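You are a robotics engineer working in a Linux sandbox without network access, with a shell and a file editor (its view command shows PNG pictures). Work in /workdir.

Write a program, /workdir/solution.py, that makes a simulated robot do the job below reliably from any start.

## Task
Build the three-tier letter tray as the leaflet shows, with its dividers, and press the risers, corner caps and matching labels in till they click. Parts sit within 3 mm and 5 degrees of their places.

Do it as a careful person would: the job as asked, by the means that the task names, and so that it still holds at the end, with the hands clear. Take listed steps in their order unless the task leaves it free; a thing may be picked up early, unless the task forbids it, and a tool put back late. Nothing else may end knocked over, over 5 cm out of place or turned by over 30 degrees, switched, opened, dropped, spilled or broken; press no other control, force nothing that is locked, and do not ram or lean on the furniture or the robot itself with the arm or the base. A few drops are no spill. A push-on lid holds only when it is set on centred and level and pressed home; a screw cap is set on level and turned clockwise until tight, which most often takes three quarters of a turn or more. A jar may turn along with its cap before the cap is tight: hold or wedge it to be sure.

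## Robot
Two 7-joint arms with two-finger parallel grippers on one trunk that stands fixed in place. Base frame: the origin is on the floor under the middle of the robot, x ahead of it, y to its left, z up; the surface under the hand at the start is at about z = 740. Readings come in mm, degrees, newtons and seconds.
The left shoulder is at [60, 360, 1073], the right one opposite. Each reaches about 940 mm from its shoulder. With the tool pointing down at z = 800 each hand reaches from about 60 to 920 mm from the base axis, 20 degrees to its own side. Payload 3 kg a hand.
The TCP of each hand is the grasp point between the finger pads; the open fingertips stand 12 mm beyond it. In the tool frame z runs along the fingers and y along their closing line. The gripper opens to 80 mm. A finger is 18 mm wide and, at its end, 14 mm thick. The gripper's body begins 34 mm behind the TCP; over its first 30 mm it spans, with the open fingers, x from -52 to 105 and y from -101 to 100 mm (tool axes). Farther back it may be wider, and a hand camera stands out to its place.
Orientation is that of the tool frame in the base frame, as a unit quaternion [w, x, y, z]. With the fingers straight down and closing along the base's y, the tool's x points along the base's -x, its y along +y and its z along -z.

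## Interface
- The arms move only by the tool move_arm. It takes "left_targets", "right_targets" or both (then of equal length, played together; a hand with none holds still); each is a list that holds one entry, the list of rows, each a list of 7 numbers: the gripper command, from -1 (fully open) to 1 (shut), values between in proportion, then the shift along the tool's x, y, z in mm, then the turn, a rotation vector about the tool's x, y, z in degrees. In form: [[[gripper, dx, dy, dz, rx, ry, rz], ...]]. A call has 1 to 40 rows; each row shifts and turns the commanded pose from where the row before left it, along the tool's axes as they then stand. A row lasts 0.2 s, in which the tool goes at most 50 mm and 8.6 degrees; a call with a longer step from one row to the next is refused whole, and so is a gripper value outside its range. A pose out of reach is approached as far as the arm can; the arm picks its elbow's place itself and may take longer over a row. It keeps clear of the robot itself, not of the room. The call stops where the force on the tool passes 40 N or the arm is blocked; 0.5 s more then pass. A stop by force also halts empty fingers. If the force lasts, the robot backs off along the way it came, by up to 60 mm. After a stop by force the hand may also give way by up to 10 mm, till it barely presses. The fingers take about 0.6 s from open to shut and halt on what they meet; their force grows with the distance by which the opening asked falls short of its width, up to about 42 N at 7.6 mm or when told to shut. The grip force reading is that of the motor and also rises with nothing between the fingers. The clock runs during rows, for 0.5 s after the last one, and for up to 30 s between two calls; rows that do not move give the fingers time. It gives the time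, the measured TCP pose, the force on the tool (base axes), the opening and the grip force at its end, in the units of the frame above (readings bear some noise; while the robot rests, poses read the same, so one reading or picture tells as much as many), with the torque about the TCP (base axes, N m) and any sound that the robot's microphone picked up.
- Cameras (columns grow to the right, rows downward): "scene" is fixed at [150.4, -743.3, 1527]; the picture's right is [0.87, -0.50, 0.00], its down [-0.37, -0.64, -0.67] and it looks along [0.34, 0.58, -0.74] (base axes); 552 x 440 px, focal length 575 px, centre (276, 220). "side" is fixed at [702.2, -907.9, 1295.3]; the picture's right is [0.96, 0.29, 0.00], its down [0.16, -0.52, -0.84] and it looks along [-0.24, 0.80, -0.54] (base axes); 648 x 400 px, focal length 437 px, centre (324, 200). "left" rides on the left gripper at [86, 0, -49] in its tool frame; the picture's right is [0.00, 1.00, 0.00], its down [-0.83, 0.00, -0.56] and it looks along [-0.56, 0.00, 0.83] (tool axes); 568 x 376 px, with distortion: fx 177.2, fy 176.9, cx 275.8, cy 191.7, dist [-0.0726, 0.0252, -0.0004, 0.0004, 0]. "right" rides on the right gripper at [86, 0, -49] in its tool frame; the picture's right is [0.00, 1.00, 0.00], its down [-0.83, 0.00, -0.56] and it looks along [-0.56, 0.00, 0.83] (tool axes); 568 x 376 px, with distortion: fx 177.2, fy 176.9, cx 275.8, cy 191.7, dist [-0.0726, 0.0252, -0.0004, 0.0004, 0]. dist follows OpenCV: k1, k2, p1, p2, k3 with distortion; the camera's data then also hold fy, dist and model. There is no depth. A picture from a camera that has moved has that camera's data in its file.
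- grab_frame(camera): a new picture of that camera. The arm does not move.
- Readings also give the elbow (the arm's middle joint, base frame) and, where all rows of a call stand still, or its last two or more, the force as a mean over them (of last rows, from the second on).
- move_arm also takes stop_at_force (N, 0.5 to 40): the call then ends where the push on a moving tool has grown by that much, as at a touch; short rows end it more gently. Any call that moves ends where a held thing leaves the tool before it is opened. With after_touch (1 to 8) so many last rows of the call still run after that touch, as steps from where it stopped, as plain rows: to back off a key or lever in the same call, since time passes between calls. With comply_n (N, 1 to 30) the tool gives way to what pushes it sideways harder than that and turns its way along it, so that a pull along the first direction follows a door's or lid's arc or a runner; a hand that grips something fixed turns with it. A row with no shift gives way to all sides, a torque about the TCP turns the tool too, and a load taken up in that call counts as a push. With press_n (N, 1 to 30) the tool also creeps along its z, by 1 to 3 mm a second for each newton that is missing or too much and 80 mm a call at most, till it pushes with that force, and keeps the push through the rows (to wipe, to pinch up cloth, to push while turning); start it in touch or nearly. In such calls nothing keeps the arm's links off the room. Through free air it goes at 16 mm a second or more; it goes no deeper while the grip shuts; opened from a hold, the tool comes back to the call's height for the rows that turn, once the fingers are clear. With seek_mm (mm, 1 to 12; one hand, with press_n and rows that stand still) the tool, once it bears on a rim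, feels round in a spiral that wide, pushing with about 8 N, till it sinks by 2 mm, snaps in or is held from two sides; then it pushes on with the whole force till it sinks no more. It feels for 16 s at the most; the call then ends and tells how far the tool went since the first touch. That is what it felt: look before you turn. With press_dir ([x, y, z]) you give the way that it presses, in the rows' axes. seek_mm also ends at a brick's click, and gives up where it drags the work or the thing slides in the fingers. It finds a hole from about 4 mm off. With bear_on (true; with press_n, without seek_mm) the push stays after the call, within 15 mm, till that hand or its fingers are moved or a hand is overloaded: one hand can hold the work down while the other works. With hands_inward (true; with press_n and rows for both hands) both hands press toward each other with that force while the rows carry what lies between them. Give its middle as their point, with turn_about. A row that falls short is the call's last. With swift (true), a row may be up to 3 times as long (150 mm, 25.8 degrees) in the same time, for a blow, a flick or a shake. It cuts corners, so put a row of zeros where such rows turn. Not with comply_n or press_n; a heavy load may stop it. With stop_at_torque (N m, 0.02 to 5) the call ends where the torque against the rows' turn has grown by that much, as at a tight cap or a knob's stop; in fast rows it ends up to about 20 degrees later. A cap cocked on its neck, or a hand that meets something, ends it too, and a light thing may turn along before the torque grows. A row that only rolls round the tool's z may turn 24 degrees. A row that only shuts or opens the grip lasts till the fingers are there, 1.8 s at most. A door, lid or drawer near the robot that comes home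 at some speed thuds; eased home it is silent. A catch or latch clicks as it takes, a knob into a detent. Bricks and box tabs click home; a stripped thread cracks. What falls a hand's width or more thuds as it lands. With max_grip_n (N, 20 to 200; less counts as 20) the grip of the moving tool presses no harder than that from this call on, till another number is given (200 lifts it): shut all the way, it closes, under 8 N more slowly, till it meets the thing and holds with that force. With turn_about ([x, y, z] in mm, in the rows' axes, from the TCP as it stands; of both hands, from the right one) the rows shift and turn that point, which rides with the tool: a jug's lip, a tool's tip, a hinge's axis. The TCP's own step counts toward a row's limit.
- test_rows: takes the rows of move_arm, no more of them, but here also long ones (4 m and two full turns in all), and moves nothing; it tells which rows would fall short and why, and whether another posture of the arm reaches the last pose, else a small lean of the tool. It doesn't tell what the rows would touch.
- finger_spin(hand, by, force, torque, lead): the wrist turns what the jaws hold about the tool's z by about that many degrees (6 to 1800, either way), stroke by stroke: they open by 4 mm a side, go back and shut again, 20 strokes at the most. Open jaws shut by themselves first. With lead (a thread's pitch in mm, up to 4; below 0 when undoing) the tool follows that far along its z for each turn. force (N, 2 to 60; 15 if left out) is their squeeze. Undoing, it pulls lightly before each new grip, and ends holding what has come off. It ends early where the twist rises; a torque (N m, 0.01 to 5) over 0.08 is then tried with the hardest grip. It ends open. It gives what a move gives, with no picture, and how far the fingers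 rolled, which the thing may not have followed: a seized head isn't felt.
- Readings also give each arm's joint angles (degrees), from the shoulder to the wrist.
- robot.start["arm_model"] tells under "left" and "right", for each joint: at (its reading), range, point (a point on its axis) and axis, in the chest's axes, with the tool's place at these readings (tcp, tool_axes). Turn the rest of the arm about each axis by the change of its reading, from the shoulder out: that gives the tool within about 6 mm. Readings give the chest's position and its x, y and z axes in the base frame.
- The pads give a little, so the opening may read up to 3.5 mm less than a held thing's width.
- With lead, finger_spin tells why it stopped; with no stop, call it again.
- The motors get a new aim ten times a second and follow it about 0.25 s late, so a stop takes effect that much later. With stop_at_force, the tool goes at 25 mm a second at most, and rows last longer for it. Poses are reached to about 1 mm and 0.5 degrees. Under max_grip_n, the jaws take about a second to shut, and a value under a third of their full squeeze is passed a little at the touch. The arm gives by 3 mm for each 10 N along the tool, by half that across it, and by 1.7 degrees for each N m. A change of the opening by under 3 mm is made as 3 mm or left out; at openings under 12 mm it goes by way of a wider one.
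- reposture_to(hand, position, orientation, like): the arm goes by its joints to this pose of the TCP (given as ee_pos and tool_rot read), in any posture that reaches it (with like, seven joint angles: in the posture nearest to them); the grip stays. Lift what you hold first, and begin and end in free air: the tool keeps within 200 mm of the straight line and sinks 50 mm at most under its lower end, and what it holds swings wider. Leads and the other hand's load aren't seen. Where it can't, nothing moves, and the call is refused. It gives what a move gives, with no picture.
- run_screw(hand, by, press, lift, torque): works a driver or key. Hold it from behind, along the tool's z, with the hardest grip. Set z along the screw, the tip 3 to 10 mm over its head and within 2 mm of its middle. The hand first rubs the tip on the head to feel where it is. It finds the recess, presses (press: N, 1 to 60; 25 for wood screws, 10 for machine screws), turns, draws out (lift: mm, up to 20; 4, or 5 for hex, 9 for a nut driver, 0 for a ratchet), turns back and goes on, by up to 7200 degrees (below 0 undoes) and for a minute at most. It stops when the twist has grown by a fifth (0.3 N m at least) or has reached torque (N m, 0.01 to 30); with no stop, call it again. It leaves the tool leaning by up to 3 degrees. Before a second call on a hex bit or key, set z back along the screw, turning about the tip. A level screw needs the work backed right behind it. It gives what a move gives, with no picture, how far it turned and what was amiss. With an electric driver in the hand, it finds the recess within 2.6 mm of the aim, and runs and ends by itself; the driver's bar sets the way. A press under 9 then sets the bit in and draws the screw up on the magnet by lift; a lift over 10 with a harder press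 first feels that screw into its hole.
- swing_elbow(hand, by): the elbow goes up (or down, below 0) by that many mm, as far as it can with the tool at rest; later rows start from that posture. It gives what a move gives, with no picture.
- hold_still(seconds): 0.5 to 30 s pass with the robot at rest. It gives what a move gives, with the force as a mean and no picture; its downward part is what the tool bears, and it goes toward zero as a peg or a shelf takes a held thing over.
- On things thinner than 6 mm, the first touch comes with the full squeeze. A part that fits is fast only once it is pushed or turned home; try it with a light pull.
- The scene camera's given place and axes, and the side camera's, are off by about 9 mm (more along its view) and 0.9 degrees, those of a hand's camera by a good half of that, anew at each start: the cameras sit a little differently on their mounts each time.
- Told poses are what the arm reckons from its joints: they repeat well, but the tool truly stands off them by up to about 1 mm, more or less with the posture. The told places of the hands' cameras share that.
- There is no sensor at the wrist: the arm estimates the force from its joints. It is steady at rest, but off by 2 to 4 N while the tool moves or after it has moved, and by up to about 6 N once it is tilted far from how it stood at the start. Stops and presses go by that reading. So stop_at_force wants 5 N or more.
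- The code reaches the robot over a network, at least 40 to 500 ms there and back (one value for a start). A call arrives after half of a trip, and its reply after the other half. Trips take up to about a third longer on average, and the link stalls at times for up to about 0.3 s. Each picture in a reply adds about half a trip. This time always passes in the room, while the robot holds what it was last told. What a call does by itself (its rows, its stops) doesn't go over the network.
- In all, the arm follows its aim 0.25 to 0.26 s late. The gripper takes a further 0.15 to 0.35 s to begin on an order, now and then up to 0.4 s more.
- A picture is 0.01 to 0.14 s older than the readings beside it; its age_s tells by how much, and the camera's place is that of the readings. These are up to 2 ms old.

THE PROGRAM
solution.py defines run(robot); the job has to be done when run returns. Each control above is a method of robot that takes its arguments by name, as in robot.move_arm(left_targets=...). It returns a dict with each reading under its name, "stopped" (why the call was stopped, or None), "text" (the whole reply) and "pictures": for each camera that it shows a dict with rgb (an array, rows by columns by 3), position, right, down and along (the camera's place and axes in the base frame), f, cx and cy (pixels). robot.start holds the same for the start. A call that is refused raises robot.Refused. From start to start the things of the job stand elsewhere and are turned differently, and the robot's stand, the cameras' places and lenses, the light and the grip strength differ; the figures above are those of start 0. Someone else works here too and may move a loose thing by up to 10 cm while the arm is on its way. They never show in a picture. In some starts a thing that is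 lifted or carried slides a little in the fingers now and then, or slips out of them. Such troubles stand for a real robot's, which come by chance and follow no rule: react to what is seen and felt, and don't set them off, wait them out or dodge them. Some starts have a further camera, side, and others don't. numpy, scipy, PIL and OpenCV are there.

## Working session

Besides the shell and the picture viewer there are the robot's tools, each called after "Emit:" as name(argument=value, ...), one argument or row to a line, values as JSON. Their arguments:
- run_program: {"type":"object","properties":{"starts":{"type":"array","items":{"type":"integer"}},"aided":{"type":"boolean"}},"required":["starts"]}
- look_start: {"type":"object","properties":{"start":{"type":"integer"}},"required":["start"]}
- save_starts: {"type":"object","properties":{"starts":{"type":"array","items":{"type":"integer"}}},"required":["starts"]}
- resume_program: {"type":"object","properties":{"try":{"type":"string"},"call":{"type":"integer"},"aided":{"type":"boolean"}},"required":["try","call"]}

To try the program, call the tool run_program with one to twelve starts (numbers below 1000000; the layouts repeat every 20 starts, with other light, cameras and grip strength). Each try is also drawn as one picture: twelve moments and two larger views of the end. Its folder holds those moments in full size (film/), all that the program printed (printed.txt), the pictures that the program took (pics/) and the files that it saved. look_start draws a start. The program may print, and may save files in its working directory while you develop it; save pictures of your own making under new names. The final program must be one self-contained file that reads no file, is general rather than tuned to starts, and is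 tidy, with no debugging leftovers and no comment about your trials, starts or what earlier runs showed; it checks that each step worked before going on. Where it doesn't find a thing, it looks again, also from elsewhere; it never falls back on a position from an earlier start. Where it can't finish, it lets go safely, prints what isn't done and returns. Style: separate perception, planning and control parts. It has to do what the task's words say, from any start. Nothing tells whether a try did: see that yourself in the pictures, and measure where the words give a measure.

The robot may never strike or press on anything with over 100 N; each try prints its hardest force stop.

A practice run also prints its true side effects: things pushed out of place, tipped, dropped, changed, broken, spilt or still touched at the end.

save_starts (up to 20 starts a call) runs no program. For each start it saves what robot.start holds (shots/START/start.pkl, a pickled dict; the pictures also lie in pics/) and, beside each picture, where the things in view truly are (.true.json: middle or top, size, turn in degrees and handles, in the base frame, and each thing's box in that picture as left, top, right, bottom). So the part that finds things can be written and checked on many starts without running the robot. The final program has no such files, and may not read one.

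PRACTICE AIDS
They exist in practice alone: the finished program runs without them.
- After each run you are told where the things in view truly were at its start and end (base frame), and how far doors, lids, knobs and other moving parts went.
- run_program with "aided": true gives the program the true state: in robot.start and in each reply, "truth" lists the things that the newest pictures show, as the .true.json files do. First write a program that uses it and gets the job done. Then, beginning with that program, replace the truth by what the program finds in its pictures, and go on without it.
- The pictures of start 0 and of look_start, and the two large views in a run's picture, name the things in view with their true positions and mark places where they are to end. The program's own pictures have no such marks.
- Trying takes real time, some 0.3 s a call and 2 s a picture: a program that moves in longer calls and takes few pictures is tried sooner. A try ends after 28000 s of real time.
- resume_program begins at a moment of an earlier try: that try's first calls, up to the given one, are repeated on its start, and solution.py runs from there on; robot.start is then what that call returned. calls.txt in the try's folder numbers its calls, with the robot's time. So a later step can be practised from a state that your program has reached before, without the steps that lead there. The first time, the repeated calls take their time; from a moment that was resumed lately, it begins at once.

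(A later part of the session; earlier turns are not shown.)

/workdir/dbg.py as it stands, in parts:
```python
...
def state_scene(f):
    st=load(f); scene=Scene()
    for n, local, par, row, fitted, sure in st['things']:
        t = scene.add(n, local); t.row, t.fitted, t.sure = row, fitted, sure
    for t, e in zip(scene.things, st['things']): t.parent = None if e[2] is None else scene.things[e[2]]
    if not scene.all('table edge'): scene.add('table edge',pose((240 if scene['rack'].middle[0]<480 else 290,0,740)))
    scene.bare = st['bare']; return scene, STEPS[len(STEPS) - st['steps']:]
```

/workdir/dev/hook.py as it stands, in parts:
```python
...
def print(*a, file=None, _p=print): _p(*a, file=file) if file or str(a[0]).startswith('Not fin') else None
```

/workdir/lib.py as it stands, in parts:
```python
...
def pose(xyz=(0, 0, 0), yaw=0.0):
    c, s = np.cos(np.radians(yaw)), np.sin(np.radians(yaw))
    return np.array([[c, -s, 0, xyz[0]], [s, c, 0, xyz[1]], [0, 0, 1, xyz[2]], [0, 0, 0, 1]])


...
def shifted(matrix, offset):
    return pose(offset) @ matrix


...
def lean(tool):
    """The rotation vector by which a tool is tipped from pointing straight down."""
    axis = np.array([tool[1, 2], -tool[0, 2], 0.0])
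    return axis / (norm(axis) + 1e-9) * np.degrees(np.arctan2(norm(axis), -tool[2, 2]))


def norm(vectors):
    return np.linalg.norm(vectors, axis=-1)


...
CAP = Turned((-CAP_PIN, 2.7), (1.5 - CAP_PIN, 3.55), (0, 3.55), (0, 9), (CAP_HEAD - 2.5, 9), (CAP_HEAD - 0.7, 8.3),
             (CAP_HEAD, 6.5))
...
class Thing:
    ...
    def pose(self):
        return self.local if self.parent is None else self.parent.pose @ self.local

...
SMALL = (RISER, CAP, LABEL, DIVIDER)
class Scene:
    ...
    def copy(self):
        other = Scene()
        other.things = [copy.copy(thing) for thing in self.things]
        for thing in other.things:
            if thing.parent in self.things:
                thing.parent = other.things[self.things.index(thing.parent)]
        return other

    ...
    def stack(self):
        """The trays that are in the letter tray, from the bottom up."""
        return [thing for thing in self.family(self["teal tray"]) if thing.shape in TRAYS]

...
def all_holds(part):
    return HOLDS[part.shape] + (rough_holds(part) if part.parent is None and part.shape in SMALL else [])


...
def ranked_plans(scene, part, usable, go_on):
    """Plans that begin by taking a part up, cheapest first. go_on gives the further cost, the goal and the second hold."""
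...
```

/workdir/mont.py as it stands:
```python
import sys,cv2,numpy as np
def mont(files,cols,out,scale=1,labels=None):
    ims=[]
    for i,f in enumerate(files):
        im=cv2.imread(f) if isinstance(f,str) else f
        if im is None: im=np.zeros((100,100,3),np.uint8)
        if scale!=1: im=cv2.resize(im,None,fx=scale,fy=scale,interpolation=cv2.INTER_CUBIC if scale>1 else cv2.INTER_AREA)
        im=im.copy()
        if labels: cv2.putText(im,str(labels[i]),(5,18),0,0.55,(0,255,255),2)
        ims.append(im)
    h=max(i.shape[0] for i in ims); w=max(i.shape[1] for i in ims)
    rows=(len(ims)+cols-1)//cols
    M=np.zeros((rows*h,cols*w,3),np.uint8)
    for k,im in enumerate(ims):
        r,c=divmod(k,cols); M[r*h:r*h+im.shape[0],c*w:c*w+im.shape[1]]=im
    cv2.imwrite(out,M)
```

```bash
cd /workdir && cat src/40_planning.py
```

```text
# ======================================================================== planning

SIDES = {"left": 1, "right": -1}
OPPOSITE = {"left": "right", "right": "left"}
WRIST_RANGE, STEEPEST = 150.0, 100.0
ROOMY = 15.0                # a gap beyond this is as good as any

# The leaflet's steps, part by part: which part goes into which tray, and where.
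Step = collections.namedtuple("Step", "name tray seat")


def tier(colour, corner_part):
    """The label goes in after the back corners, whose parts leave room to take it, and before the front ones."""
    corners = [Step(corner_part, colour + " tray", pose((*corner, TRAY_HEIGHT))) for corner in CORNERS]
    return corners[2:] + [Step(colour + " label", colour + " tray", pose((0, POCKET_Y, POCKET_FLOOR)))] + corners[:2]


ON_RISERS = pose((0, 0, TRAY_HEIGHT + RISER_BODY))
STEPS = [*tier("teal", "riser"), Step("orange tray", "teal tray", ON_RISERS),
         *tier("orange", "riser"), Step("cream tray", "orange tray", ON_RISERS),
         *tier("cream", "cap"), *(Step("divider", "cream tray", pose((0, y, SLOT_FLOOR))) for y in SLOT_YS)]


def shoulder(side):
    return np.array([60.0, 360.0 * SIDES[side], 1073.0])


def wrist_of(tool):
    return tool[:3, 3] - 210 * tool[:3, 2]


def wrist_middle(side, tool):
    """The heading that a tool in this place has when the wrist is in the middle of its range."""
    x, y, _ = wrist_of(tool) - shoulder(side)
    return np.degrees(np.arctan2(y, x)) - 45.0 * SIDES[side]


def wrist_turn(side, tool):
    return wrap(heading(tool) - wrist_middle(side, tool))


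def strain(side, tool):
    """How awkward a pose is for an arm: 0 if easy, infinite if out of its range."""
    reach = norm((wrist_of(tool) - shoulder(side))[:2])
    turn = abs(wrist_turn(side, tool))
    across = -tool[1, 3] * SIDES[side]
    if turn > WRIST_RANGE or not 260 < reach < 780 or across > 300:
        return np.inf
    return max(0, turn - 100) / 40 + max(0, reach - 520) / 100 + max(0, 330 - reach) / 50 + max(0, across - 100) / 50


def work_strain(side, tool):
    """The same for a pose in which a part is taken up or pushed home, which goes best with the tool upright."""
    tilt = norm(lean(tool))
    return strain(side, tool) + tilt / 10 if tilt < STEEPEST else np.inf


def between(side, stops, step, turn=8.0):
    """Poses that follow on from the first stop through the others, with the wrist going the way that it can."""
    spans = [np.r_[t[:3, 3], wrist_middle(side, t) + wrist_turn(side, t), lean(t)] for t in stops]
    poses = []
    for a, b in zip(spans, spans[1:]):
        count = np.ceil(max(norm(b[:3] - a[:3]) / step, (abs(b[3] - a[3]) + norm(b[4:] - a[4:])) / turn, 1e-6))
        poses += [nudged(tool_pose(c[:3], c[3]), [0, 0, 0, *c[4:]]) for c in np.linspace(a, b, int(count) + 1)[1:]]
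    return poses


def backed_off(tool, distance):
    return tool @ pose((0, 0, -distance))


def way_out(tool):
    """The way by which open fingers come off a part: straight up or, if they do not close level, out along their pads."""
    way = UP - tool[2, 1] * tool[:3, 1] - abs(tool[2, 1]) * tool[:3, 2]
    return way / norm(way)


def short_of(tool, distance):
    return shifted(tool, distance * way_out(tool))


def viewpoint(eye, yaw=0.0, pitch=20.0):
    """The tool's pose that puts its camera at eye."""
    tool = tool_pose((0, 0, 0), yaw, pitch)
    return shifted(tool, eye - (tool @ NOMINAL_MOUNT)[:3, 3])


class Obstacles:
    """All that a hand must keep clear of."""

    def __init__(self, placed_shapes):
        points = np.vstack([apply(where, shape.skin) for shape, where in placed_shapes] + [[0, 0, 0]])
        self.points = np.asfortranarray(points[np.argsort(points[:, 2])])
        self.known = {}

    def gap(self, shape, where, beside=False):
        """How far a shape is from the obstacles; with beside, only from those that reach up to it."""
        hull = apply(where, shape.hull)
        low, high, bottom = hull.min(0) - ROOMY - 3, hull.max(0) + ROOMY + 3, hull[:, 2].min()
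        level = self.points[slice(*np.searchsorted(self.points[:, 2], (bottom - 0.7 if beside else low[2], high[2])))]
        x, y, _ = level.T
        local = apply(inv(where), level[(x > low[0]) & (x < high[0]) & (y > low[1]) & (y < high[1])])
        near = ((local > shape.low - ROOMY - 3) & (local < shape.high + ROOMY + 3)).all(1)
        above_table = ROOMY if beside and bottom > TABLE_Z + 0.7 else bottom - TABLE_Z
        return min(shape.distance(local[near]), above_table)

    def hand_gap(self, side, tool, opening):
        """The least gap of the fingers, the hand and the wrist, up to ROOMY."""
        toward = apply(inv(tool), shoulder(side))
        wrist = tool @ pose(yaw=np.degrees(np.arctan2(toward[1], toward[0])))
        gap = ROOMY
        for shape, where, margin in ((HAND, tool, 2), (fingers(round(opening)), tool, 0), (WRIST, wrist, 2)):
            if gap > 0:
                gap = min(gap, self.gap(shape, where, beside=not margin) - margin)
        return gap

    def cost(self, side, tool, opening):
        """What speaks against bringing a hand down to this pose; infinite if it cannot be done."""
        key = (side, round(opening), *np.round(tool[:3].ravel(), 1))
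            cost, gap = work_strain(side, tool), ROOMY
            for distance, height in ((0, 0), (15, 0), (40, 0), (60, 20), (60, 80)):
                if np.isfinite(cost) and gap > 1:
                    gap = min(gap, self.hand_gap(side, raised(short_of(tool, distance), height), opening))
            self.known[key] = cost + tightness(gap)

    def clear_height(self, side, tool, opening):
        """This pose, raised if need be till the hand has room."""
        while self.hand_gap(side, tool, opening) < ROOMY - 3:
            tool = raised(tool, 15)
        return tool

    def route(self, side, start, end, opening, load=None):
        """Stops that lead up from start, across as low as is safe, and down to end. load is (shape, in the tool)."""
        def clear(tool):
            carried = load is None or self.gap(load[0], tool @ load[1]) >= ROOMY - 3
            return carried and self.hand_gap(side, tool, opening) >= ROOMY - 5

        halfway = between(side, [start, end], 20.0)
        halfway = halfway[len(halfway) // 2]
        detour = shifted(halfway, (min(start[0, 3], end[0, 3], 400.0) - halfway[0, 3], 0, 0))
        for z in max(start[2, 3], end[2, 3], TABLE_Z + 75) + np.arange(0, 300, 15):
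            for corners in ([start, end], [start, detour, end]):
                stops = [at_height(corner, z) for corner in corners]
                if all(clear(tool) for tool in between(side, stops, 20.0)[::-1] + stops[:1]):
                    return stops + [end]
        raise Trouble(f"there is no free way for the {side} arm")


def tightness(gap):
    return max(20 / gap - 20 / ROOMY, 0) if gap > 1 else np.inf


# A hold is the tool's pose in a part's own frame, the width that the jaws read there give or take slack, and their
# opening before and after. Only a hold from the top leaves the part free to go into its seat.
Hold = collections.namedtuple("Hold", "tool width slack opening cost from_top")
ALL_ROUND, ALONG, ACROSS, LEANS = range(0, 360, 15), (0, 180), (90, 270), (0, -12, 12, -24, 24)
ON_HEAD, ON_SIDE, ASKEW = [pitched(180)], [pitched(-90)], [pitched(-CAP_RESTS[1])]
ON_FACE, ON_END = ([pose(yaw=turn) @ pitched(-90) for turn in turns] for turns in (ACROSS, ALONG))


def holds(width, tips, yaws, pitches=(0,), spots=((0, 0),), rests=None, cost=0.0):
    """Holds over some spots, with the fingertips down to the height tips, on a part that stands or rests like this."""
    found = []
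    for rest, spot, yaw, pitch in itertools.product(rests or [SELF], spots, yaws, pitches):
        depth = FINGER_TIP * np.cos(np.radians(pitch)) + PAD_X * abs(np.sin(np.radians(pitch)))
        opening = width + (12 if width < 25 else 8)
        tool = rest @ tool_pose((*spot, tips + depth), yaw, pitch)
        found.append(Hold(tool, width, 2.5 if rests else 1.5, opening, cost, not rests))
    return found


def rough_holds(part):
    """Ways to pinch a stray from above however it lies, good only for moving it. The jaws turn it as they shut."""
    found = []
    for yaw in ALL_ROUND:
        frame = pose((*part.middle[:2], 0), yaw)
        x, y, z = apply(inv(frame) @ part.pose, part.shape.wires).T
        for along in max(np.ptp(x) / 2 - PAD_X, 4) * np.array([0, -1, 1]):
            near = np.abs(x - along) < PAD_X + 3
            width, across = np.ptp(y[near]), (y[near].min() + y[near].max()) / 2
            deepest = max(z[near].min() + 1, z.max() - 36)
            for tips in {deepest, max(deepest, z[near].max() - 9)} if width < 68 else ():
                found += holds(width, tips, [0], LEANS + (36, 46), [(along, across)], [inv(part.pose) @ frame],
                               cost=4 + width / 8 + abs(along) / 30 + (tips - deepest) / 5)
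    return [hold._replace(slack=hold.width - 1.5) for hold in found]


TRAY_HOLDS = [hold for x, side in itertools.product((-WALL_X, WALL_X), (-1, 1))
              for hold in holds(2.8, 6, [90 * side], spots=[(x, -12 * side)])
              + holds(2.8, 10, [90 * side], (-40, -20, 20, 40), [(x, 5)], cost=2)]
HOLDS = {
    TRAY: TRAY_HOLDS,
    RIBBED_TRAY: TRAY_HOLDS,
    RISER: (holds(13.1, 14, ALL_ROUND, LEANS) + holds(13.1, -12, ALL_ROUND, rests=ON_HEAD, cost=1)
            + holds(13.1, -5, ALONG, LEANS, [(4, 0)], ON_SIDE)
            + holds(13.1, -5, ALONG, LEANS, [(23, 0), (36, 0)], ON_SIDE, cost=1)
            + holds(60.0, -5, ACROSS, (0,), [(23, -4), (23, 0), (23, 4)], ON_SIDE, cost=3)),
    CAP: (holds(16.7, 2.5, ALL_ROUND, LEANS + (-36, 36))
          + holds(6.3, -7, ALONG, (0,), [(-11, 0)], ON_SIDE, cost=1)
          + holds(6.3, 0.5, ALL_ROUND, rests=ON_HEAD, cost=1)
          + holds(16.7, -9, ALL_ROUND, LEANS, rests=ON_HEAD)
          + holds(16.7, -6, ALONG, LEANS, [(5, 0)], ON_SIDE) + holds(18.0, -6, ACROSS, LEANS, [(2, 0)], ON_SIDE, cost=2)
          + holds(16.7, -5, ALONG, LEANS, [(5, 0)], ASKEW) + holds(18.0, -5, ACROSS, LEANS, [(4, 0)], ASKEW, cost=3)),
    LABEL: (holds(4.1, 13, ALONG, LEANS) + holds(4.1, 13, ALONG, LEANS, [(-10, 0), (10, 0)], cost=2)
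            + holds(47.0, 13, ACROSS, cost=8) + holds(47.0, 17, ACROSS, cost=9)
            + holds(47.0, -1.5, ALONG, (0,), [(2, 0), (6, 0), (14, 0)], ON_FACE)
            + holds(27.0, -1.5, ACROSS, (0,), [(14, 0)], ON_FACE)
            + holds(4.1, -9, ALONG, rests=ON_HEAD) + holds(4.1, 14, ALONG, (0,), [(10, 0)], ON_END)),
    DIVIDER: (holds(2.3, 24, ALONG, LEANS) + holds(2.3, 24, ALONG, (0,), [(-25, 0), (25, 0)], cost=2)
              + holds(37.0, -0.5, ACROSS, (0,), [(19, -58), (19, 0), (19, 58)], ON_FACE)),
}
SYMMETRY = {RISER: ALL_ROUND, CAP: ALL_ROUND, LABEL: ALONG, DIVIDER: ALONG, TRAY: (0,), RIBBED_TRAY: (0,)}


def all_holds(part):
    return HOLDS[part.shape] + (rough_holds(part) if part.parent is None and part.shape in SMALL else [])


# An arm takes a part by a hold and brings it to the pose goal. There the other hand may take it over by a second hold.
Plan = collections.namedtuple("Plan", "cost side hold goal second")


def best_seating(obstacles, side, shape, hold, seat):
    """The best way for a hand to bring what it holds into a seat: its cost, and the part's pose there."""
    best = (np.inf, None)
    for turn in SYMMETRY[shape]:
        where = seat @ pose(yaw=turn)
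        if work_strain(side, where @ hold.tool) < best[0]:
            cost = obstacles.cost(side, where @ hold.tool, hold.opening)
            best = min(best, (cost, where), key=lambda entry: entry[0])
    return best


def ranked_plans(scene, part, usable, go_on):
    """Plans that begin by taking a part up, cheapest first. go_on gives the further cost, the goal and the second hold."""
    obstacles = Obstacles(scene.apart_from(part))
    where, ready = part.pose, []
    options = [(hold.cost + work_strain(side, where @ hold.tool), side, hold) for hold in usable for side in SIDES]
    for least, side, hold in sorted((o for o in options if np.isfinite(o[0])), key=lambda option: option[0]):
        while ready and ready[0].cost <= least:
            yield ready.pop(0)
        cost = hold.cost + obstacles.cost(side, where @ hold.tool, hold.opening)
        if np.isfinite(cost):
            more, goal, second = go_on(obstacles, side, hold)
            if np.isfinite(more):
                ready = sorted(ready + [Plan(cost + more, side, hold, goal, second)], key=lambda plan: plan.cost)
    yield from ready


def fresh_first(plans, tries):
    """The plans that have not been tried, in their order, and then the others, least tried first."""
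    tried = []
    for plan in plans:
        if tries(plan):
            tried.append(plan)
        else:
            yield plan
    yield from sorted(tried, key=tries)


def direct_plans(scene, part, seat):
    """Plans in which one hand brings a part to its seat."""
    return ranked_plans(scene, part, [hold for hold in HOLDS[part.shape] if hold.from_top],
                        lambda obstacles, side, hold: (*best_seating(obstacles, side, part.shape, hold, seat), None))


def meeting_pose(side, giver, taker, place):
    """The pose of a part at which two hands on it, each from its own side, lean alike."""
    half = np.arccos(np.clip(giver[:3, 2] @ taker[:3, 2], -1, 1)) / 2
    inward, down = np.array([0, -SIDES[side] * np.sin(half), 0]), -UP * np.cos(half)
    turn, _ = Rotation.align_vectors([down + inward, down - inward, (-1, 0, 1)],
                                     [giver[:3, 2], taker[:3, 2], giver[:3, 0]], [1, 1, 0.001])
    return twist([*place, *turn.as_rotvec(degrees=True)])


def finger_gap(first, second):
    """The least gap between the fingers of two hands that pass a part from one hold to another."""
    offset = inv(first.tool) @ second.tool
    pairs = [(fingers(round(a)), fingers(round(b))) for a, b in (
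        (first.width, second.opening), (first.width, second.width), (first.opening, second.width))]
    return min(min(a.distance(apply(offset, b.wires)), b.distance(apply(inv(offset), a.wires))) for a, b in pairs)


def handover_plans(scene, part, seat):
    """Plans for a part that lies on its side or head: one hand turns it up, the other takes it from the top."""
    top = max(apply(thing.pose, thing.shape.high)[2] for thing in scene.things if thing.shape is not LEAFLET)
    places = [(460, 0, max(top + 100, 920) + rise) for rise in (0, 50)]
    seconds = [hold for hold in HOLDS[part.shape] if hold.from_top and norm(lean(hold.tool)) < 1
               and round(heading(hold.tool)) % 90 == 0]
    seconds += [hold._replace(tool=raised(hold.tool, 6), cost=hold.cost + 1) for hold in seconds if part.shape is not CAP]

    def go_on(obstacles, side, hold):
        best, other = (np.inf, None, None), OPPOSITE[side]
        for place, second in itertools.product(places, seconds):
            goal = meeting_pose(side, hold.tool, second.tool, place)
            giver, taker = goal @ hold.tool, goal @ second.tool
            cost = second.cost + strain(side, giver) + strain(other, taker)
            if cost < best[0]:
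                cost += tightness(finger_gap(hold, second)) / 4
            if cost < best[0]:
                cost += tightness(min(Obstacles([(HAND, giver)]).hand_gap(other, taker, second.opening),
                                      obstacles.hand_gap(side, giver, 80), obstacles.hand_gap(other, taker, 80)))
            if cost < best[0]:
                cost += best_seating(obstacles, other, part.shape, second, seat)[0]
                best = min(best, (cost, goal, second), key=lambda entry: entry[0])
        return best

    passable = [hold for hold in HOLDS[part.shape] if not hold.from_top and norm(lean(part.pose @ hold.tool)) < 55]
    return ranked_plans(scene, part, [hold for hold in passable if any(finger_gap(hold, s) > 1 for s in seconds)], go_on)


def seating_plans(scene, part, seat):
    return itertools.chain(direct_plans(scene, part, seat), handover_plans(scene, part, seat))


def resting_places(scene, part, turned):
    """Poses in which a part, tilted like this, could rest on the bare table away from the stack, nearest first."""
    obstacles = Obstacles(scene.apart_from(part))
    room = 35 + norm(part.shape.high - part.shape.low) / 2 * (part.shape in SMALL)
    stack, taken = scene["teal tray"].middle[:2], [part.middle[:2]]
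    for spot in sorted(scene.bare, key=lambda spot: norm(spot - part.middle[:2])):
        if (norm(spot - stack) > 260 and norm(spot - taken).min() > 40 and scene.floor_under(spot) == TABLE_Z
                and norm(obstacles.points[:, :2] - spot).min() > room):
            taken.append(spot)
            for turn in (0, 90, -90, 180):
                goal = resting(part.shape, pose(yaw=turn) @ turned, spot, TABLE_Z)
                if obstacles.gap(part.shape, raised(goal, 2), beside=True) > ROOMY - 3:
                    yield goal


def best_setting_down(obstacles, side, hold, goals):
    """The first of some goals at which a hand can set a part down with ease, or else the best: its cost, and that goal."""
    best = (np.inf, None)
    for goal in goals:
        tool = raised(goal @ hold.tool, 2)
        if work_strain(side, tool) < best[0]:
            best = min(best, (obstacles.cost(side, tool, hold.opening), goal), key=lambda entry: entry[0])
        if best[0] < 0.3 + norm(lean(tool)) / 10:
            break
    return best


def foreseen(scene, part, steps):
    """The scene as it will be when a part is wanted, that part in it, and its seat. Strays are wanted first."""
    future = scene.copy()
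    twin = future.things[scene.things.index(part)]
    wanted = [index for index, step in enumerate(steps) if step.name == part.name][0 if part.parent is None else -1]
    for step in steps[:wanted]:
        for other in [thing for thing in future.spare(step.name) if thing is not twin][:1]:
            other.attach(future[step.tray], step.seat)
            other.fitted = True
    return future, twin, future[steps[wanted].tray].pose @ steps[wanted].seat


def shifting_plans(scene, part, steps, anywhere):
    """Plans that only move a part: to where it can be brought to its seat from when it is wanted, or else anywhere."""
    future, twin, seat = foreseen(scene, part, steps)

    def handy(goal):
        twin.attach(None, goal)
        return any(seating_plans(future, twin, seat))

    places = list(itertools.islice(resting_places(scene, part, part.pose), 28))
    goals = list(itertools.islice(filter(handy, places), 8)) or (places[:8] if anywhere else [])
    return ranked_plans(scene, part, all_holds(part) if goals else [],
                        lambda obstacles, side, hold: (*best_setting_down(obstacles, side, hold, goals), None))


def sliding_plans(scene, part):
    """Plans that slide the stack, by its top tray, just so far off a part that a hand has room to take that part."""
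    base, top = scene.stack()[0], scene.stack()[-1]
    around, beside = Obstacles(scene.apart_from(part, *scene.family(base))), apply(part.pose, part.shape.wires)

    def gap(shift):
        return base.shape.distance(apply(inv(shifted(base.pose, shift)), beside))

    def go_on(obstacles, side, hold):
        return work_strain(side, goal @ hold.tool), goal, None

    for length, yaw in itertools.product((20, 40, 65, 95, 130), range(0, 360, 45)):
        shift = (base.pose @ pose(yaw=yaw))[:3, 0] * length
        way = np.linspace(0, 1, 2 + length // 15)[1:, None] * shift
        if all(around.gap(base.shape, shifted(base.pose, s)) > -0.1 and gap(s) > gap(0 * s) - 1 for s in way):
            future, goal = scene.copy(), shifted(top.pose, shift)
            future["teal tray"].pose = shifted(base.pose, shift)
            twin = future.things[scene.things.index(part)]
            if any(ranked_plans(future, twin, all_holds(part), lambda *_: (0, None, None))):
                yield from ranked_plans(scene, top, HOLDS[top.shape], go_on)


def taking_order(scene, steps):
    """The parts that would do for the next step: strays, those beside the next label, those that the stack will hem in."""
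    def effort(*situation):
        return next((plan.cost for plan in direct_plans(*situation)), 100)

    def rank(part):
        return (effort(scene, part, seat) * 1.3 - effort(*foreseen(scene, part, steps))
                + norm(part.middle - seat[:3, 3]) / 300 - 20 * any(norm(part.middle - at) < 65 for at in labels))

    seat, parts = scene[steps[0].tray].pose @ steps[0].seat, scene.spare(steps[0].name)
    labels = [label.middle for step in steps[1:3] for label in scene.spare(step.name) if label.shape is LABEL]
    return [part for part in parts if part.parent is None] + sorted((p for p in parts if p.parent is not None), key=rank)


def close_viewpoints(scene, part, reachable):
    """Two poses, as (side, tool), from which one arm's camera sees a part from close by and from different sides."""
    obstacles = Obstacles(scene.apart_from())
    size = norm(part.shape.high - part.shape.low)
    points = apply(part.pose, part.shape.wires[::1 + len(part.shape.wires) // 12])
    slopes = (60, 45, 30) if part.shape is CAP else (30, 45)         # from above, a cap's head hides its pin
    options = []
    for yaw, rise, slope in itertools.product(range(0, 360, 30), (0, 25, 55, 95, 150, 220), slopes):
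        eye = part.middle + pose(yaw=yaw)[:3, :3] @ (-np.tan(np.radians(slope)), 0, 1) * (65 + size / 2 + rise)
        hidden = np.any([shape.hides(apply(inv(where), eye), apply(inv(where), points), 1)
                         for shape, where in scene.apart_from(part, part.parent)], axis=0).mean()
        tool, cost = viewpoint(eye, yaw, 0), norm(eye - part.middle) / 40 + 10 * hidden + abs(slope - slopes[0]) / 7
        options += [(cost + strain(side, tool), side, tool) for side in SIDES]
    chosen = []
    for cost, side, tool in sorted(options, key=lambda option: option[0]):
        differs = all(side == s and 55 < abs(wrap(heading(tool) - heading(t))) < 155 for s, t in chosen)
        if len(chosen) < 2 and differs and np.isfinite(cost):
            if obstacles.cost(side, tool, 80) - strain(side, tool) < 1 and reachable(side, tool):
                chosen.append((side, tool))
    return chosen
```

```bash
cd /workdir && python top.py 028/315 && cat top.py dbg.py | head -70
```

```text
# top.py statefile... -> v/a.png : plan view of believed scenes (x up, y left)
from dbg import *
import sys,glob
def plan(scene,sc=0.55,extra=()):
    W,H=int(1100*sc),int(520*sc); im=np.full((H,W,3),255,np.uint8)
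    px=lambda p:np.c_[(550-p[:,1])*sc,(760-p[:,0])*sc].astype(int)
    col={TRAY:(150,150,0),RIBBED_TRAY:(0,150,150),RACK:(90,90,90),RISER:(0,0,0),CAP:(0,60,200),LABEL:(255,0,0),DIVIDER:(0,160,0),LEAFLET:(200,200,200)}
    for b in scene.bare: cv2.circle(im,tuple(px(np.array([b]))[0]),1,(220,255,220),-1)
    for s,p in [(t.shape,t.pose) for t in scene.things]+list(extra):
        for q in px(apply(p,s.wires)): cv2.circle(im,tuple(q),0 if s in (RACK,LEAFLET)+TRAYS else 1,col.get(s,(255,0,255)),-1)
    return im
if __name__=='__main__':
    ims=[]
    for a in sys.argv[1:]:
        d,*c=a.split(':'); d='runs/'+d.replace('/','_start'); fs=sorted(glob.glob(d+'/state*.pkl'))
        f=min(fs,key=lambda f:abs(int(f[-8:-4])-int(c[0]))) if c else fs[-1]
        im=plan(state_scene(f)[0]); cv2.putText(im,a,(4,14),0,0.5,(0,0,0)); ims.append(im)
    while len(ims)%2 and len(ims)>1: ims.append(ims[0]*0)
    cv2.imwrite('v/a.png',np.vstack([np.hstack(ims[k:k+2]) for k in range(0,len(ims),2)]))
from lib import *
import pickle
from mont import mont
np.set_printoptions(precision=2,suppress=True,linewidth=170)
def load(f): return pickle.load(open(f,'rb'))
def draw(view,matches,sc=3,crop=None):
    im=cv2.resize(np.ascontiguousarray(view.image.astype(np.uint8)[:,:,::-1]),None,fx=sc,fy=sc,interpolation=cv2.INTER_CUBIC)
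    for m in matches:
        for p,o,c in zip(m.pixel,m.offset,m.contrast):
            cv2.circle(im,tuple(np.round(((p+.5)*sc-.5)*16).astype(int)),14,(0,255,0) if abs(o)<.7 and c>6 else (255,0,255),-1,cv2.LINE_AA,4)
    if crop=='auto':
        p=np.vstack([m.pixel for m in matches]);lo=np.maximum(p.min(0)-10,0);hi=p.max(0)+10;crop=(*lo.astype(int),*hi.astype(int))
    if crop: im=im[int(crop[1]*sc):int(crop[3]*sc),int(crop[0]*sc):int(crop[2]*sc)]
    return im
def V(r):
    if 'tool' in r: return View(r['pic'],r['tool'][:3,3],r['open'],r['mount'])
    v=View(r['pic'],(0,0,0),r['open'],r['mount']); o=np.array(r['offset']); al=NOMINAL_MOUNT[:3,2]*(-o[2]/0.8268)
    v.tool[:3,3]=np.array(r['pic']['position'])-(o-al*(-1,1,-1))-v.tool[:3,:3]@(NOMINAL_MOUNT[:3,3]+al); return v
def crop_at(v,p,r=30,sc=4,matches=()):
    px=v.project(np.array(p,float)).astype(int); x0,y0=np.clip(px-r,0,(568-2*r,376-2*r))
    return draw(v,matches,sc,(x0,y0,x0+2*r,y0+2*r))
def scene_of(L):
    sc=Scene()
    for n,p,par,row in L: t=sc.add(n,p); t.row=row
    for t,(n,p,par,row) in zip(sc.things,L):
        if par is not None: t.attach(sc.things[par])
    if not sc.all('table edge') and sc.all('rack'): sc.add('table edge',pose((240 if sc['rack'].middle[0]<480 else 290,0,740)))
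    return sc
def state_scene(f):
    st=load(f); scene=Scene()
    for n, local, par, row, fitted, sure in st['things']:
        t = scene.add(n, local); t.row, t.fitted, t.sure = row, fitted, sure
    for t, e in zip(scene.things, st['things']): t.parent = None if e[2] is None else scene.things[e[2]]
    if not scene.all('table edge'): scene.add('table edge',pose((240 if scene['rack'].middle[0]<480 else 290,0,740)))
    scene.bare = st['bare']; return scene, STEPS[len(STEPS) - st['steps']:]
```

View /workdir/v/a.png

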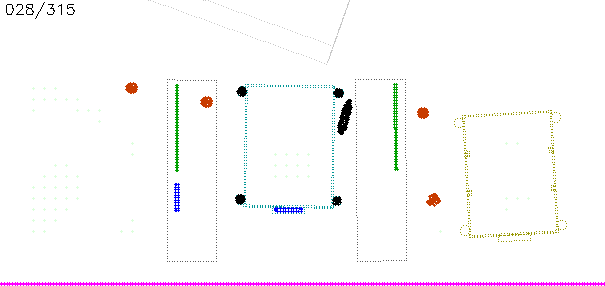

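```bash
cd /workdir && cat resume.sh dev/onestep.py; ls runs/028_start315/state*; cat > t73.py <<'E'
from dbg import *
import sys,time
for f in sys.argv[1:]:
    sc,steps=state_scene(f)
    for part in sc.things:
        if part.parent is None and part.shape in SMALL and part.shape is not CAP:
            print(f,part.name,part.middle,'yaw',part.pose[:3,2], len(sc.stack()))
            base=sc.stack()[0]; p0=base.pose.copy()
            for dx,dy in ((0,0),(0,20),(0,30),(-40,0),(-40,20),(-100,20),(30,20)):
                base.pose=shifted(p0,(dx,dy,0)); t=time.time()
                pl=next(ranked_plans(sc,part,all_holds(part),lambda *_:(0,None,None)),None)
                print(dx,dy,pl and (round(pl.cost,1),pl.side,round(pl.hold.width),round(norm(lean(part.pose@pl.hold.tool)))),round(time.time()-t,1))
            base.pose=p0
E
python t73.py runs/028_start315/state0151.pkl runs/028_start315/state0423.pkl 2>&1 | tail -30
```

```text
#!/bin/bash
# usage: resume.sh runs/NNN_startS CALL [extra files] : builds solution.py that continues from the saved state
cd /workdir; f=$1/state$(printf %04d $2).pkl; shift; shift
python - "$f" <<'PY' > /tmp/resume_part.py
import sys,base64
print("\nimport base64\n_STATE = pickle.loads(base64.b64decode('%s'))"%base64.b64encode(open(sys.argv[1],'rb').read()).decode())
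print("_init3 = Job.__init__\ndef _init4(self, robot):\n    robot.start.setdefault('pictures', {})\n    for s in SIDES: robot.start['pictures'].setdefault(s, {'position': np.zeros(3)})\n    _init3(self, robot); load_state(self, _STATE)\nJob.__init__ = _init4\nLookout.survey = lambda self: None")
PY
./build.sh dev/hook.py /tmp/resume_part.py "$@"

@wrap_(Job, 'build')
def _(old, self):
    self.lookout.survey(); self.do(self.steps[0])
runs/028_start315/state0066.pkl
runs/028_start315/state0093.pkl
runs/028_start315/state0121.pkl
runs/028_start315/state0134.pkl
runs/028_start315/state0182.pkl
runs/028_start315/state0211.pkl
runs/028_start315/state0238.pkl
runs/028_start315/state0263.pkl
runs/028_start315/state0287.pkl
runs/028_start315/state0318.pkl
runs/028_start315/state0363.pkl
runs/028_start315/state0394.pkl
runs/028_start315/state0423.pkl
Traceback (most recent call last):
  File "/workdir/t73.py", line 4, in <module>
    sc,steps=state_scene(f)
             ~~~~~~~~~~~^^^
  File "/workdir/dbg.py", line 30, in state_scene
    st=load(f); scene=Scene()
  File "/workdir/dbg.py", line 5, in load
    def load(f): return pickle.load(open(f,'rb'))
                                    ~~~~^^^^^^^^
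FileNotFoundError: [Errno 2] No such file or directory: 'runs/028_start315/state0151.pkl'
```

```bash
cd /workdir && sed -n 1,110p src/30_scene.py
```

```text
TABLE_MIDDLE, TABLE_REACH = (520.0, 0.0), (250.0, 600.0)
FIXED = 0.02                                # how far the guess is off for what cannot be otherwise
STANDING = (5, 5, 0.05, 0.1, 0.1, 2)        # how far the guess for a thing that rests at a known height may be off
INVENTORY = {"teal tray": (TRAY, 1), "orange tray": (TRAY, 1), "cream tray": (RIBBED_TRAY, 1), "rack": (RACK, 2),
             "teal label": (LABEL, 1), "orange label": (LABEL, 1), "cream label": (LABEL, 1), "riser": (RISER, 8),
             "cap": (CAP, 4), "divider": (DIVIDER, 2), "leaflet": (LEAFLET, 1), "table edge": (TABLE_EDGE, 1)}
SMALL = (RISER, CAP, LABEL, DIVIDER)


class Scene:
    """What is known of the things on the table."""

    def __init__(self):
        self.things = []
        self.bare = []              # spots on the table where nothing unknown lies

    def add(self, name, local, parent=None):
        self.things.append(Thing(name, INVENTORY[name][0], local, parent))
        return self.things[-1]

    def all(self, name):
        return [thing for thing in self.things if thing.name.endswith(name)]

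    def __getitem__(self, name):
        return self.all(name)[0]

    def copy(self):
        other = Scene()
        other.things = [copy.copy(thing) for thing in self.things]
        for thing in other.things:
            if thing.parent in self.things:
                thing.parent = other.things[self.things.index(thing.parent)]
        return other

    def missing(self):
        return [name for name, (_, count) in INVENTORY.items() for _ in range(count - len(self.all(name)))]

    def spare(self, name):
        return [thing for thing in self.all(name) if not thing.fitted]

    def strays(self):
        """The small parts that are in no rack and no seat."""
        return [t for t in self.things if t.parent is None and t.shape in SMALL]

    def stack(self):
        """The trays that are in the letter tray, from the bottom up."""
        return [thing for thing in self.family(self["teal tray"]) if thing.shape in TRAYS]

    def family(self, thing):
        """A thing with all that stands in it."""
        return [thing] + [t for child in self.things if child.parent is thing for t in self.family(child)]

    def apart_from(self, *things):
        return [(t.shape, t.pose) for t in self.things if t not in things]

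    def over_table(self, point):
        return apply(inv(self["table edge"].pose), point)[0] > 0

    def floor_under(self, point, falling=None):
        """The height at which something that falls at this point comes to rest."""
        floors = [TABLE_Z]
        for thing in self.all("tray") + self.all("rack"):
            box = thing.shape.boxes[0]
            if thing is not falling and (np.abs(apply(inv(thing.pose), (*point[:2], TABLE_Z))[:2]) < box[:2, 1]).all():
                floors.append(thing.pose[2, 3] + box[2, 1])
        return max(floors)


def best_views(views, shape, where, count):
    """The views that show most of a shape from closest by."""
    points = apply(where, shape.skin[::1 + len(shape.skin) // 40])
    merits = [view.sees(points).mean() ** 2 / norm(view.camera[:3, 3] - points.mean(0)) for view in views]
    return [views[i] for i in np.argsort(merits)[::-1][:count] if merits[i] > 0]


def colour_at(views, points):
    return np.median(np.vstack([view.colours(points) for view in views]), axis=0)


def warmth(rgb):
    """How much redder than blue a colour is, on a log scale that brightness does not change."""
    return np.log((np.maximum(rgb[..., 0], 0) + 8) / (np.maximum(rgb[..., 2], 0) + 8))


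def colour_name(rgb):
    return "teal" if rgb[0] < 0.75 * rgb[1] else "orange" if warmth(rgb) > 0.8 else "cream"


def search_table(shape, z, turn, views, count):
    """Fits of a shape that stands anywhere on the table, each with its views, best first and no two alike."""
    guess = pose((*TABLE_MIDDLE, z))
    top = shape.edges.only(shape.edges.point[:, 2] > -1)
    found = []
    for place in sweep([(level_edges(top.moved(guess), 150), views)], guess, TABLE_REACH, turn, 5.0, count):
        near = best_views(views, shape, place, 3)
        if near:
            found.append((locate([(shape, SELF)], place, near, 10, 4, (5, 5, 1.5, 0.15, 0.15, 2)), near))
    found.sort(key=lambda entry: -entry[0].merit)
    return [(fit, near) for i, (fit, near) in enumerate(found)
            if fit.score > 0.5 and all(norm(fit.pose[:2, 3] - f.pose[:2, 3]) > 170 for f, _ in found[:i])]


def find_trays(scene, views):
    for fit, near in search_table(TRAY, TABLE_Z, 180, views, 10):
        floor = apply(fit.pose, [(x, y, TRAY_FLOOR) for x in (-40, 0, 40) for y in (-60, 0, 60)])
        colour = colour_name(colour_at(near, floor))
        if not scene.all(colour + " tray"):
            scene.add(colour + " tray", levelled(fit.pose, TABLE_Z + TEAL_FEET * (colour == "teal")))
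```

```bash
cd /workdir && python t73.py runs/028_start315/state0182.pkl runs/028_start315/state0423.pkl 2>&1 | tail -30
```

```text
runs/028_start315/state0182.pkl riser [547.84 -77.32 746.86] yaw [ 0.97 -0.26 -0.  ] 1
0 0 None 1.2
0 20 (np.float64(10.2), 'right', 60, 0) 0.4
0 30 (np.float64(10.2), 'right', 60, 0) 0.4
-40 0 (np.float64(27.3), 'left', 61, 36) 1.1
-40 20 (np.float64(17.2), 'left', 61, 24) 1.1
-100 20 (np.float64(13.6), 'left', 32, 0) 0.8
30 20 (np.float64(10.2), 'right', 60, 0) 0.4
runs/028_start315/state0423.pkl riser [547.84 -77.32 746.86] yaw [ 0.97 -0.26 -0.  ] 2
0 0 None 1.7
0 20 None 1.6
0 30 None 1.6
-40 0 None 1.6
-40 20 None 1.5
-100 20 (np.float64(16.6), 'left', 61, 12) 1.3
30 20 None 1.6
```

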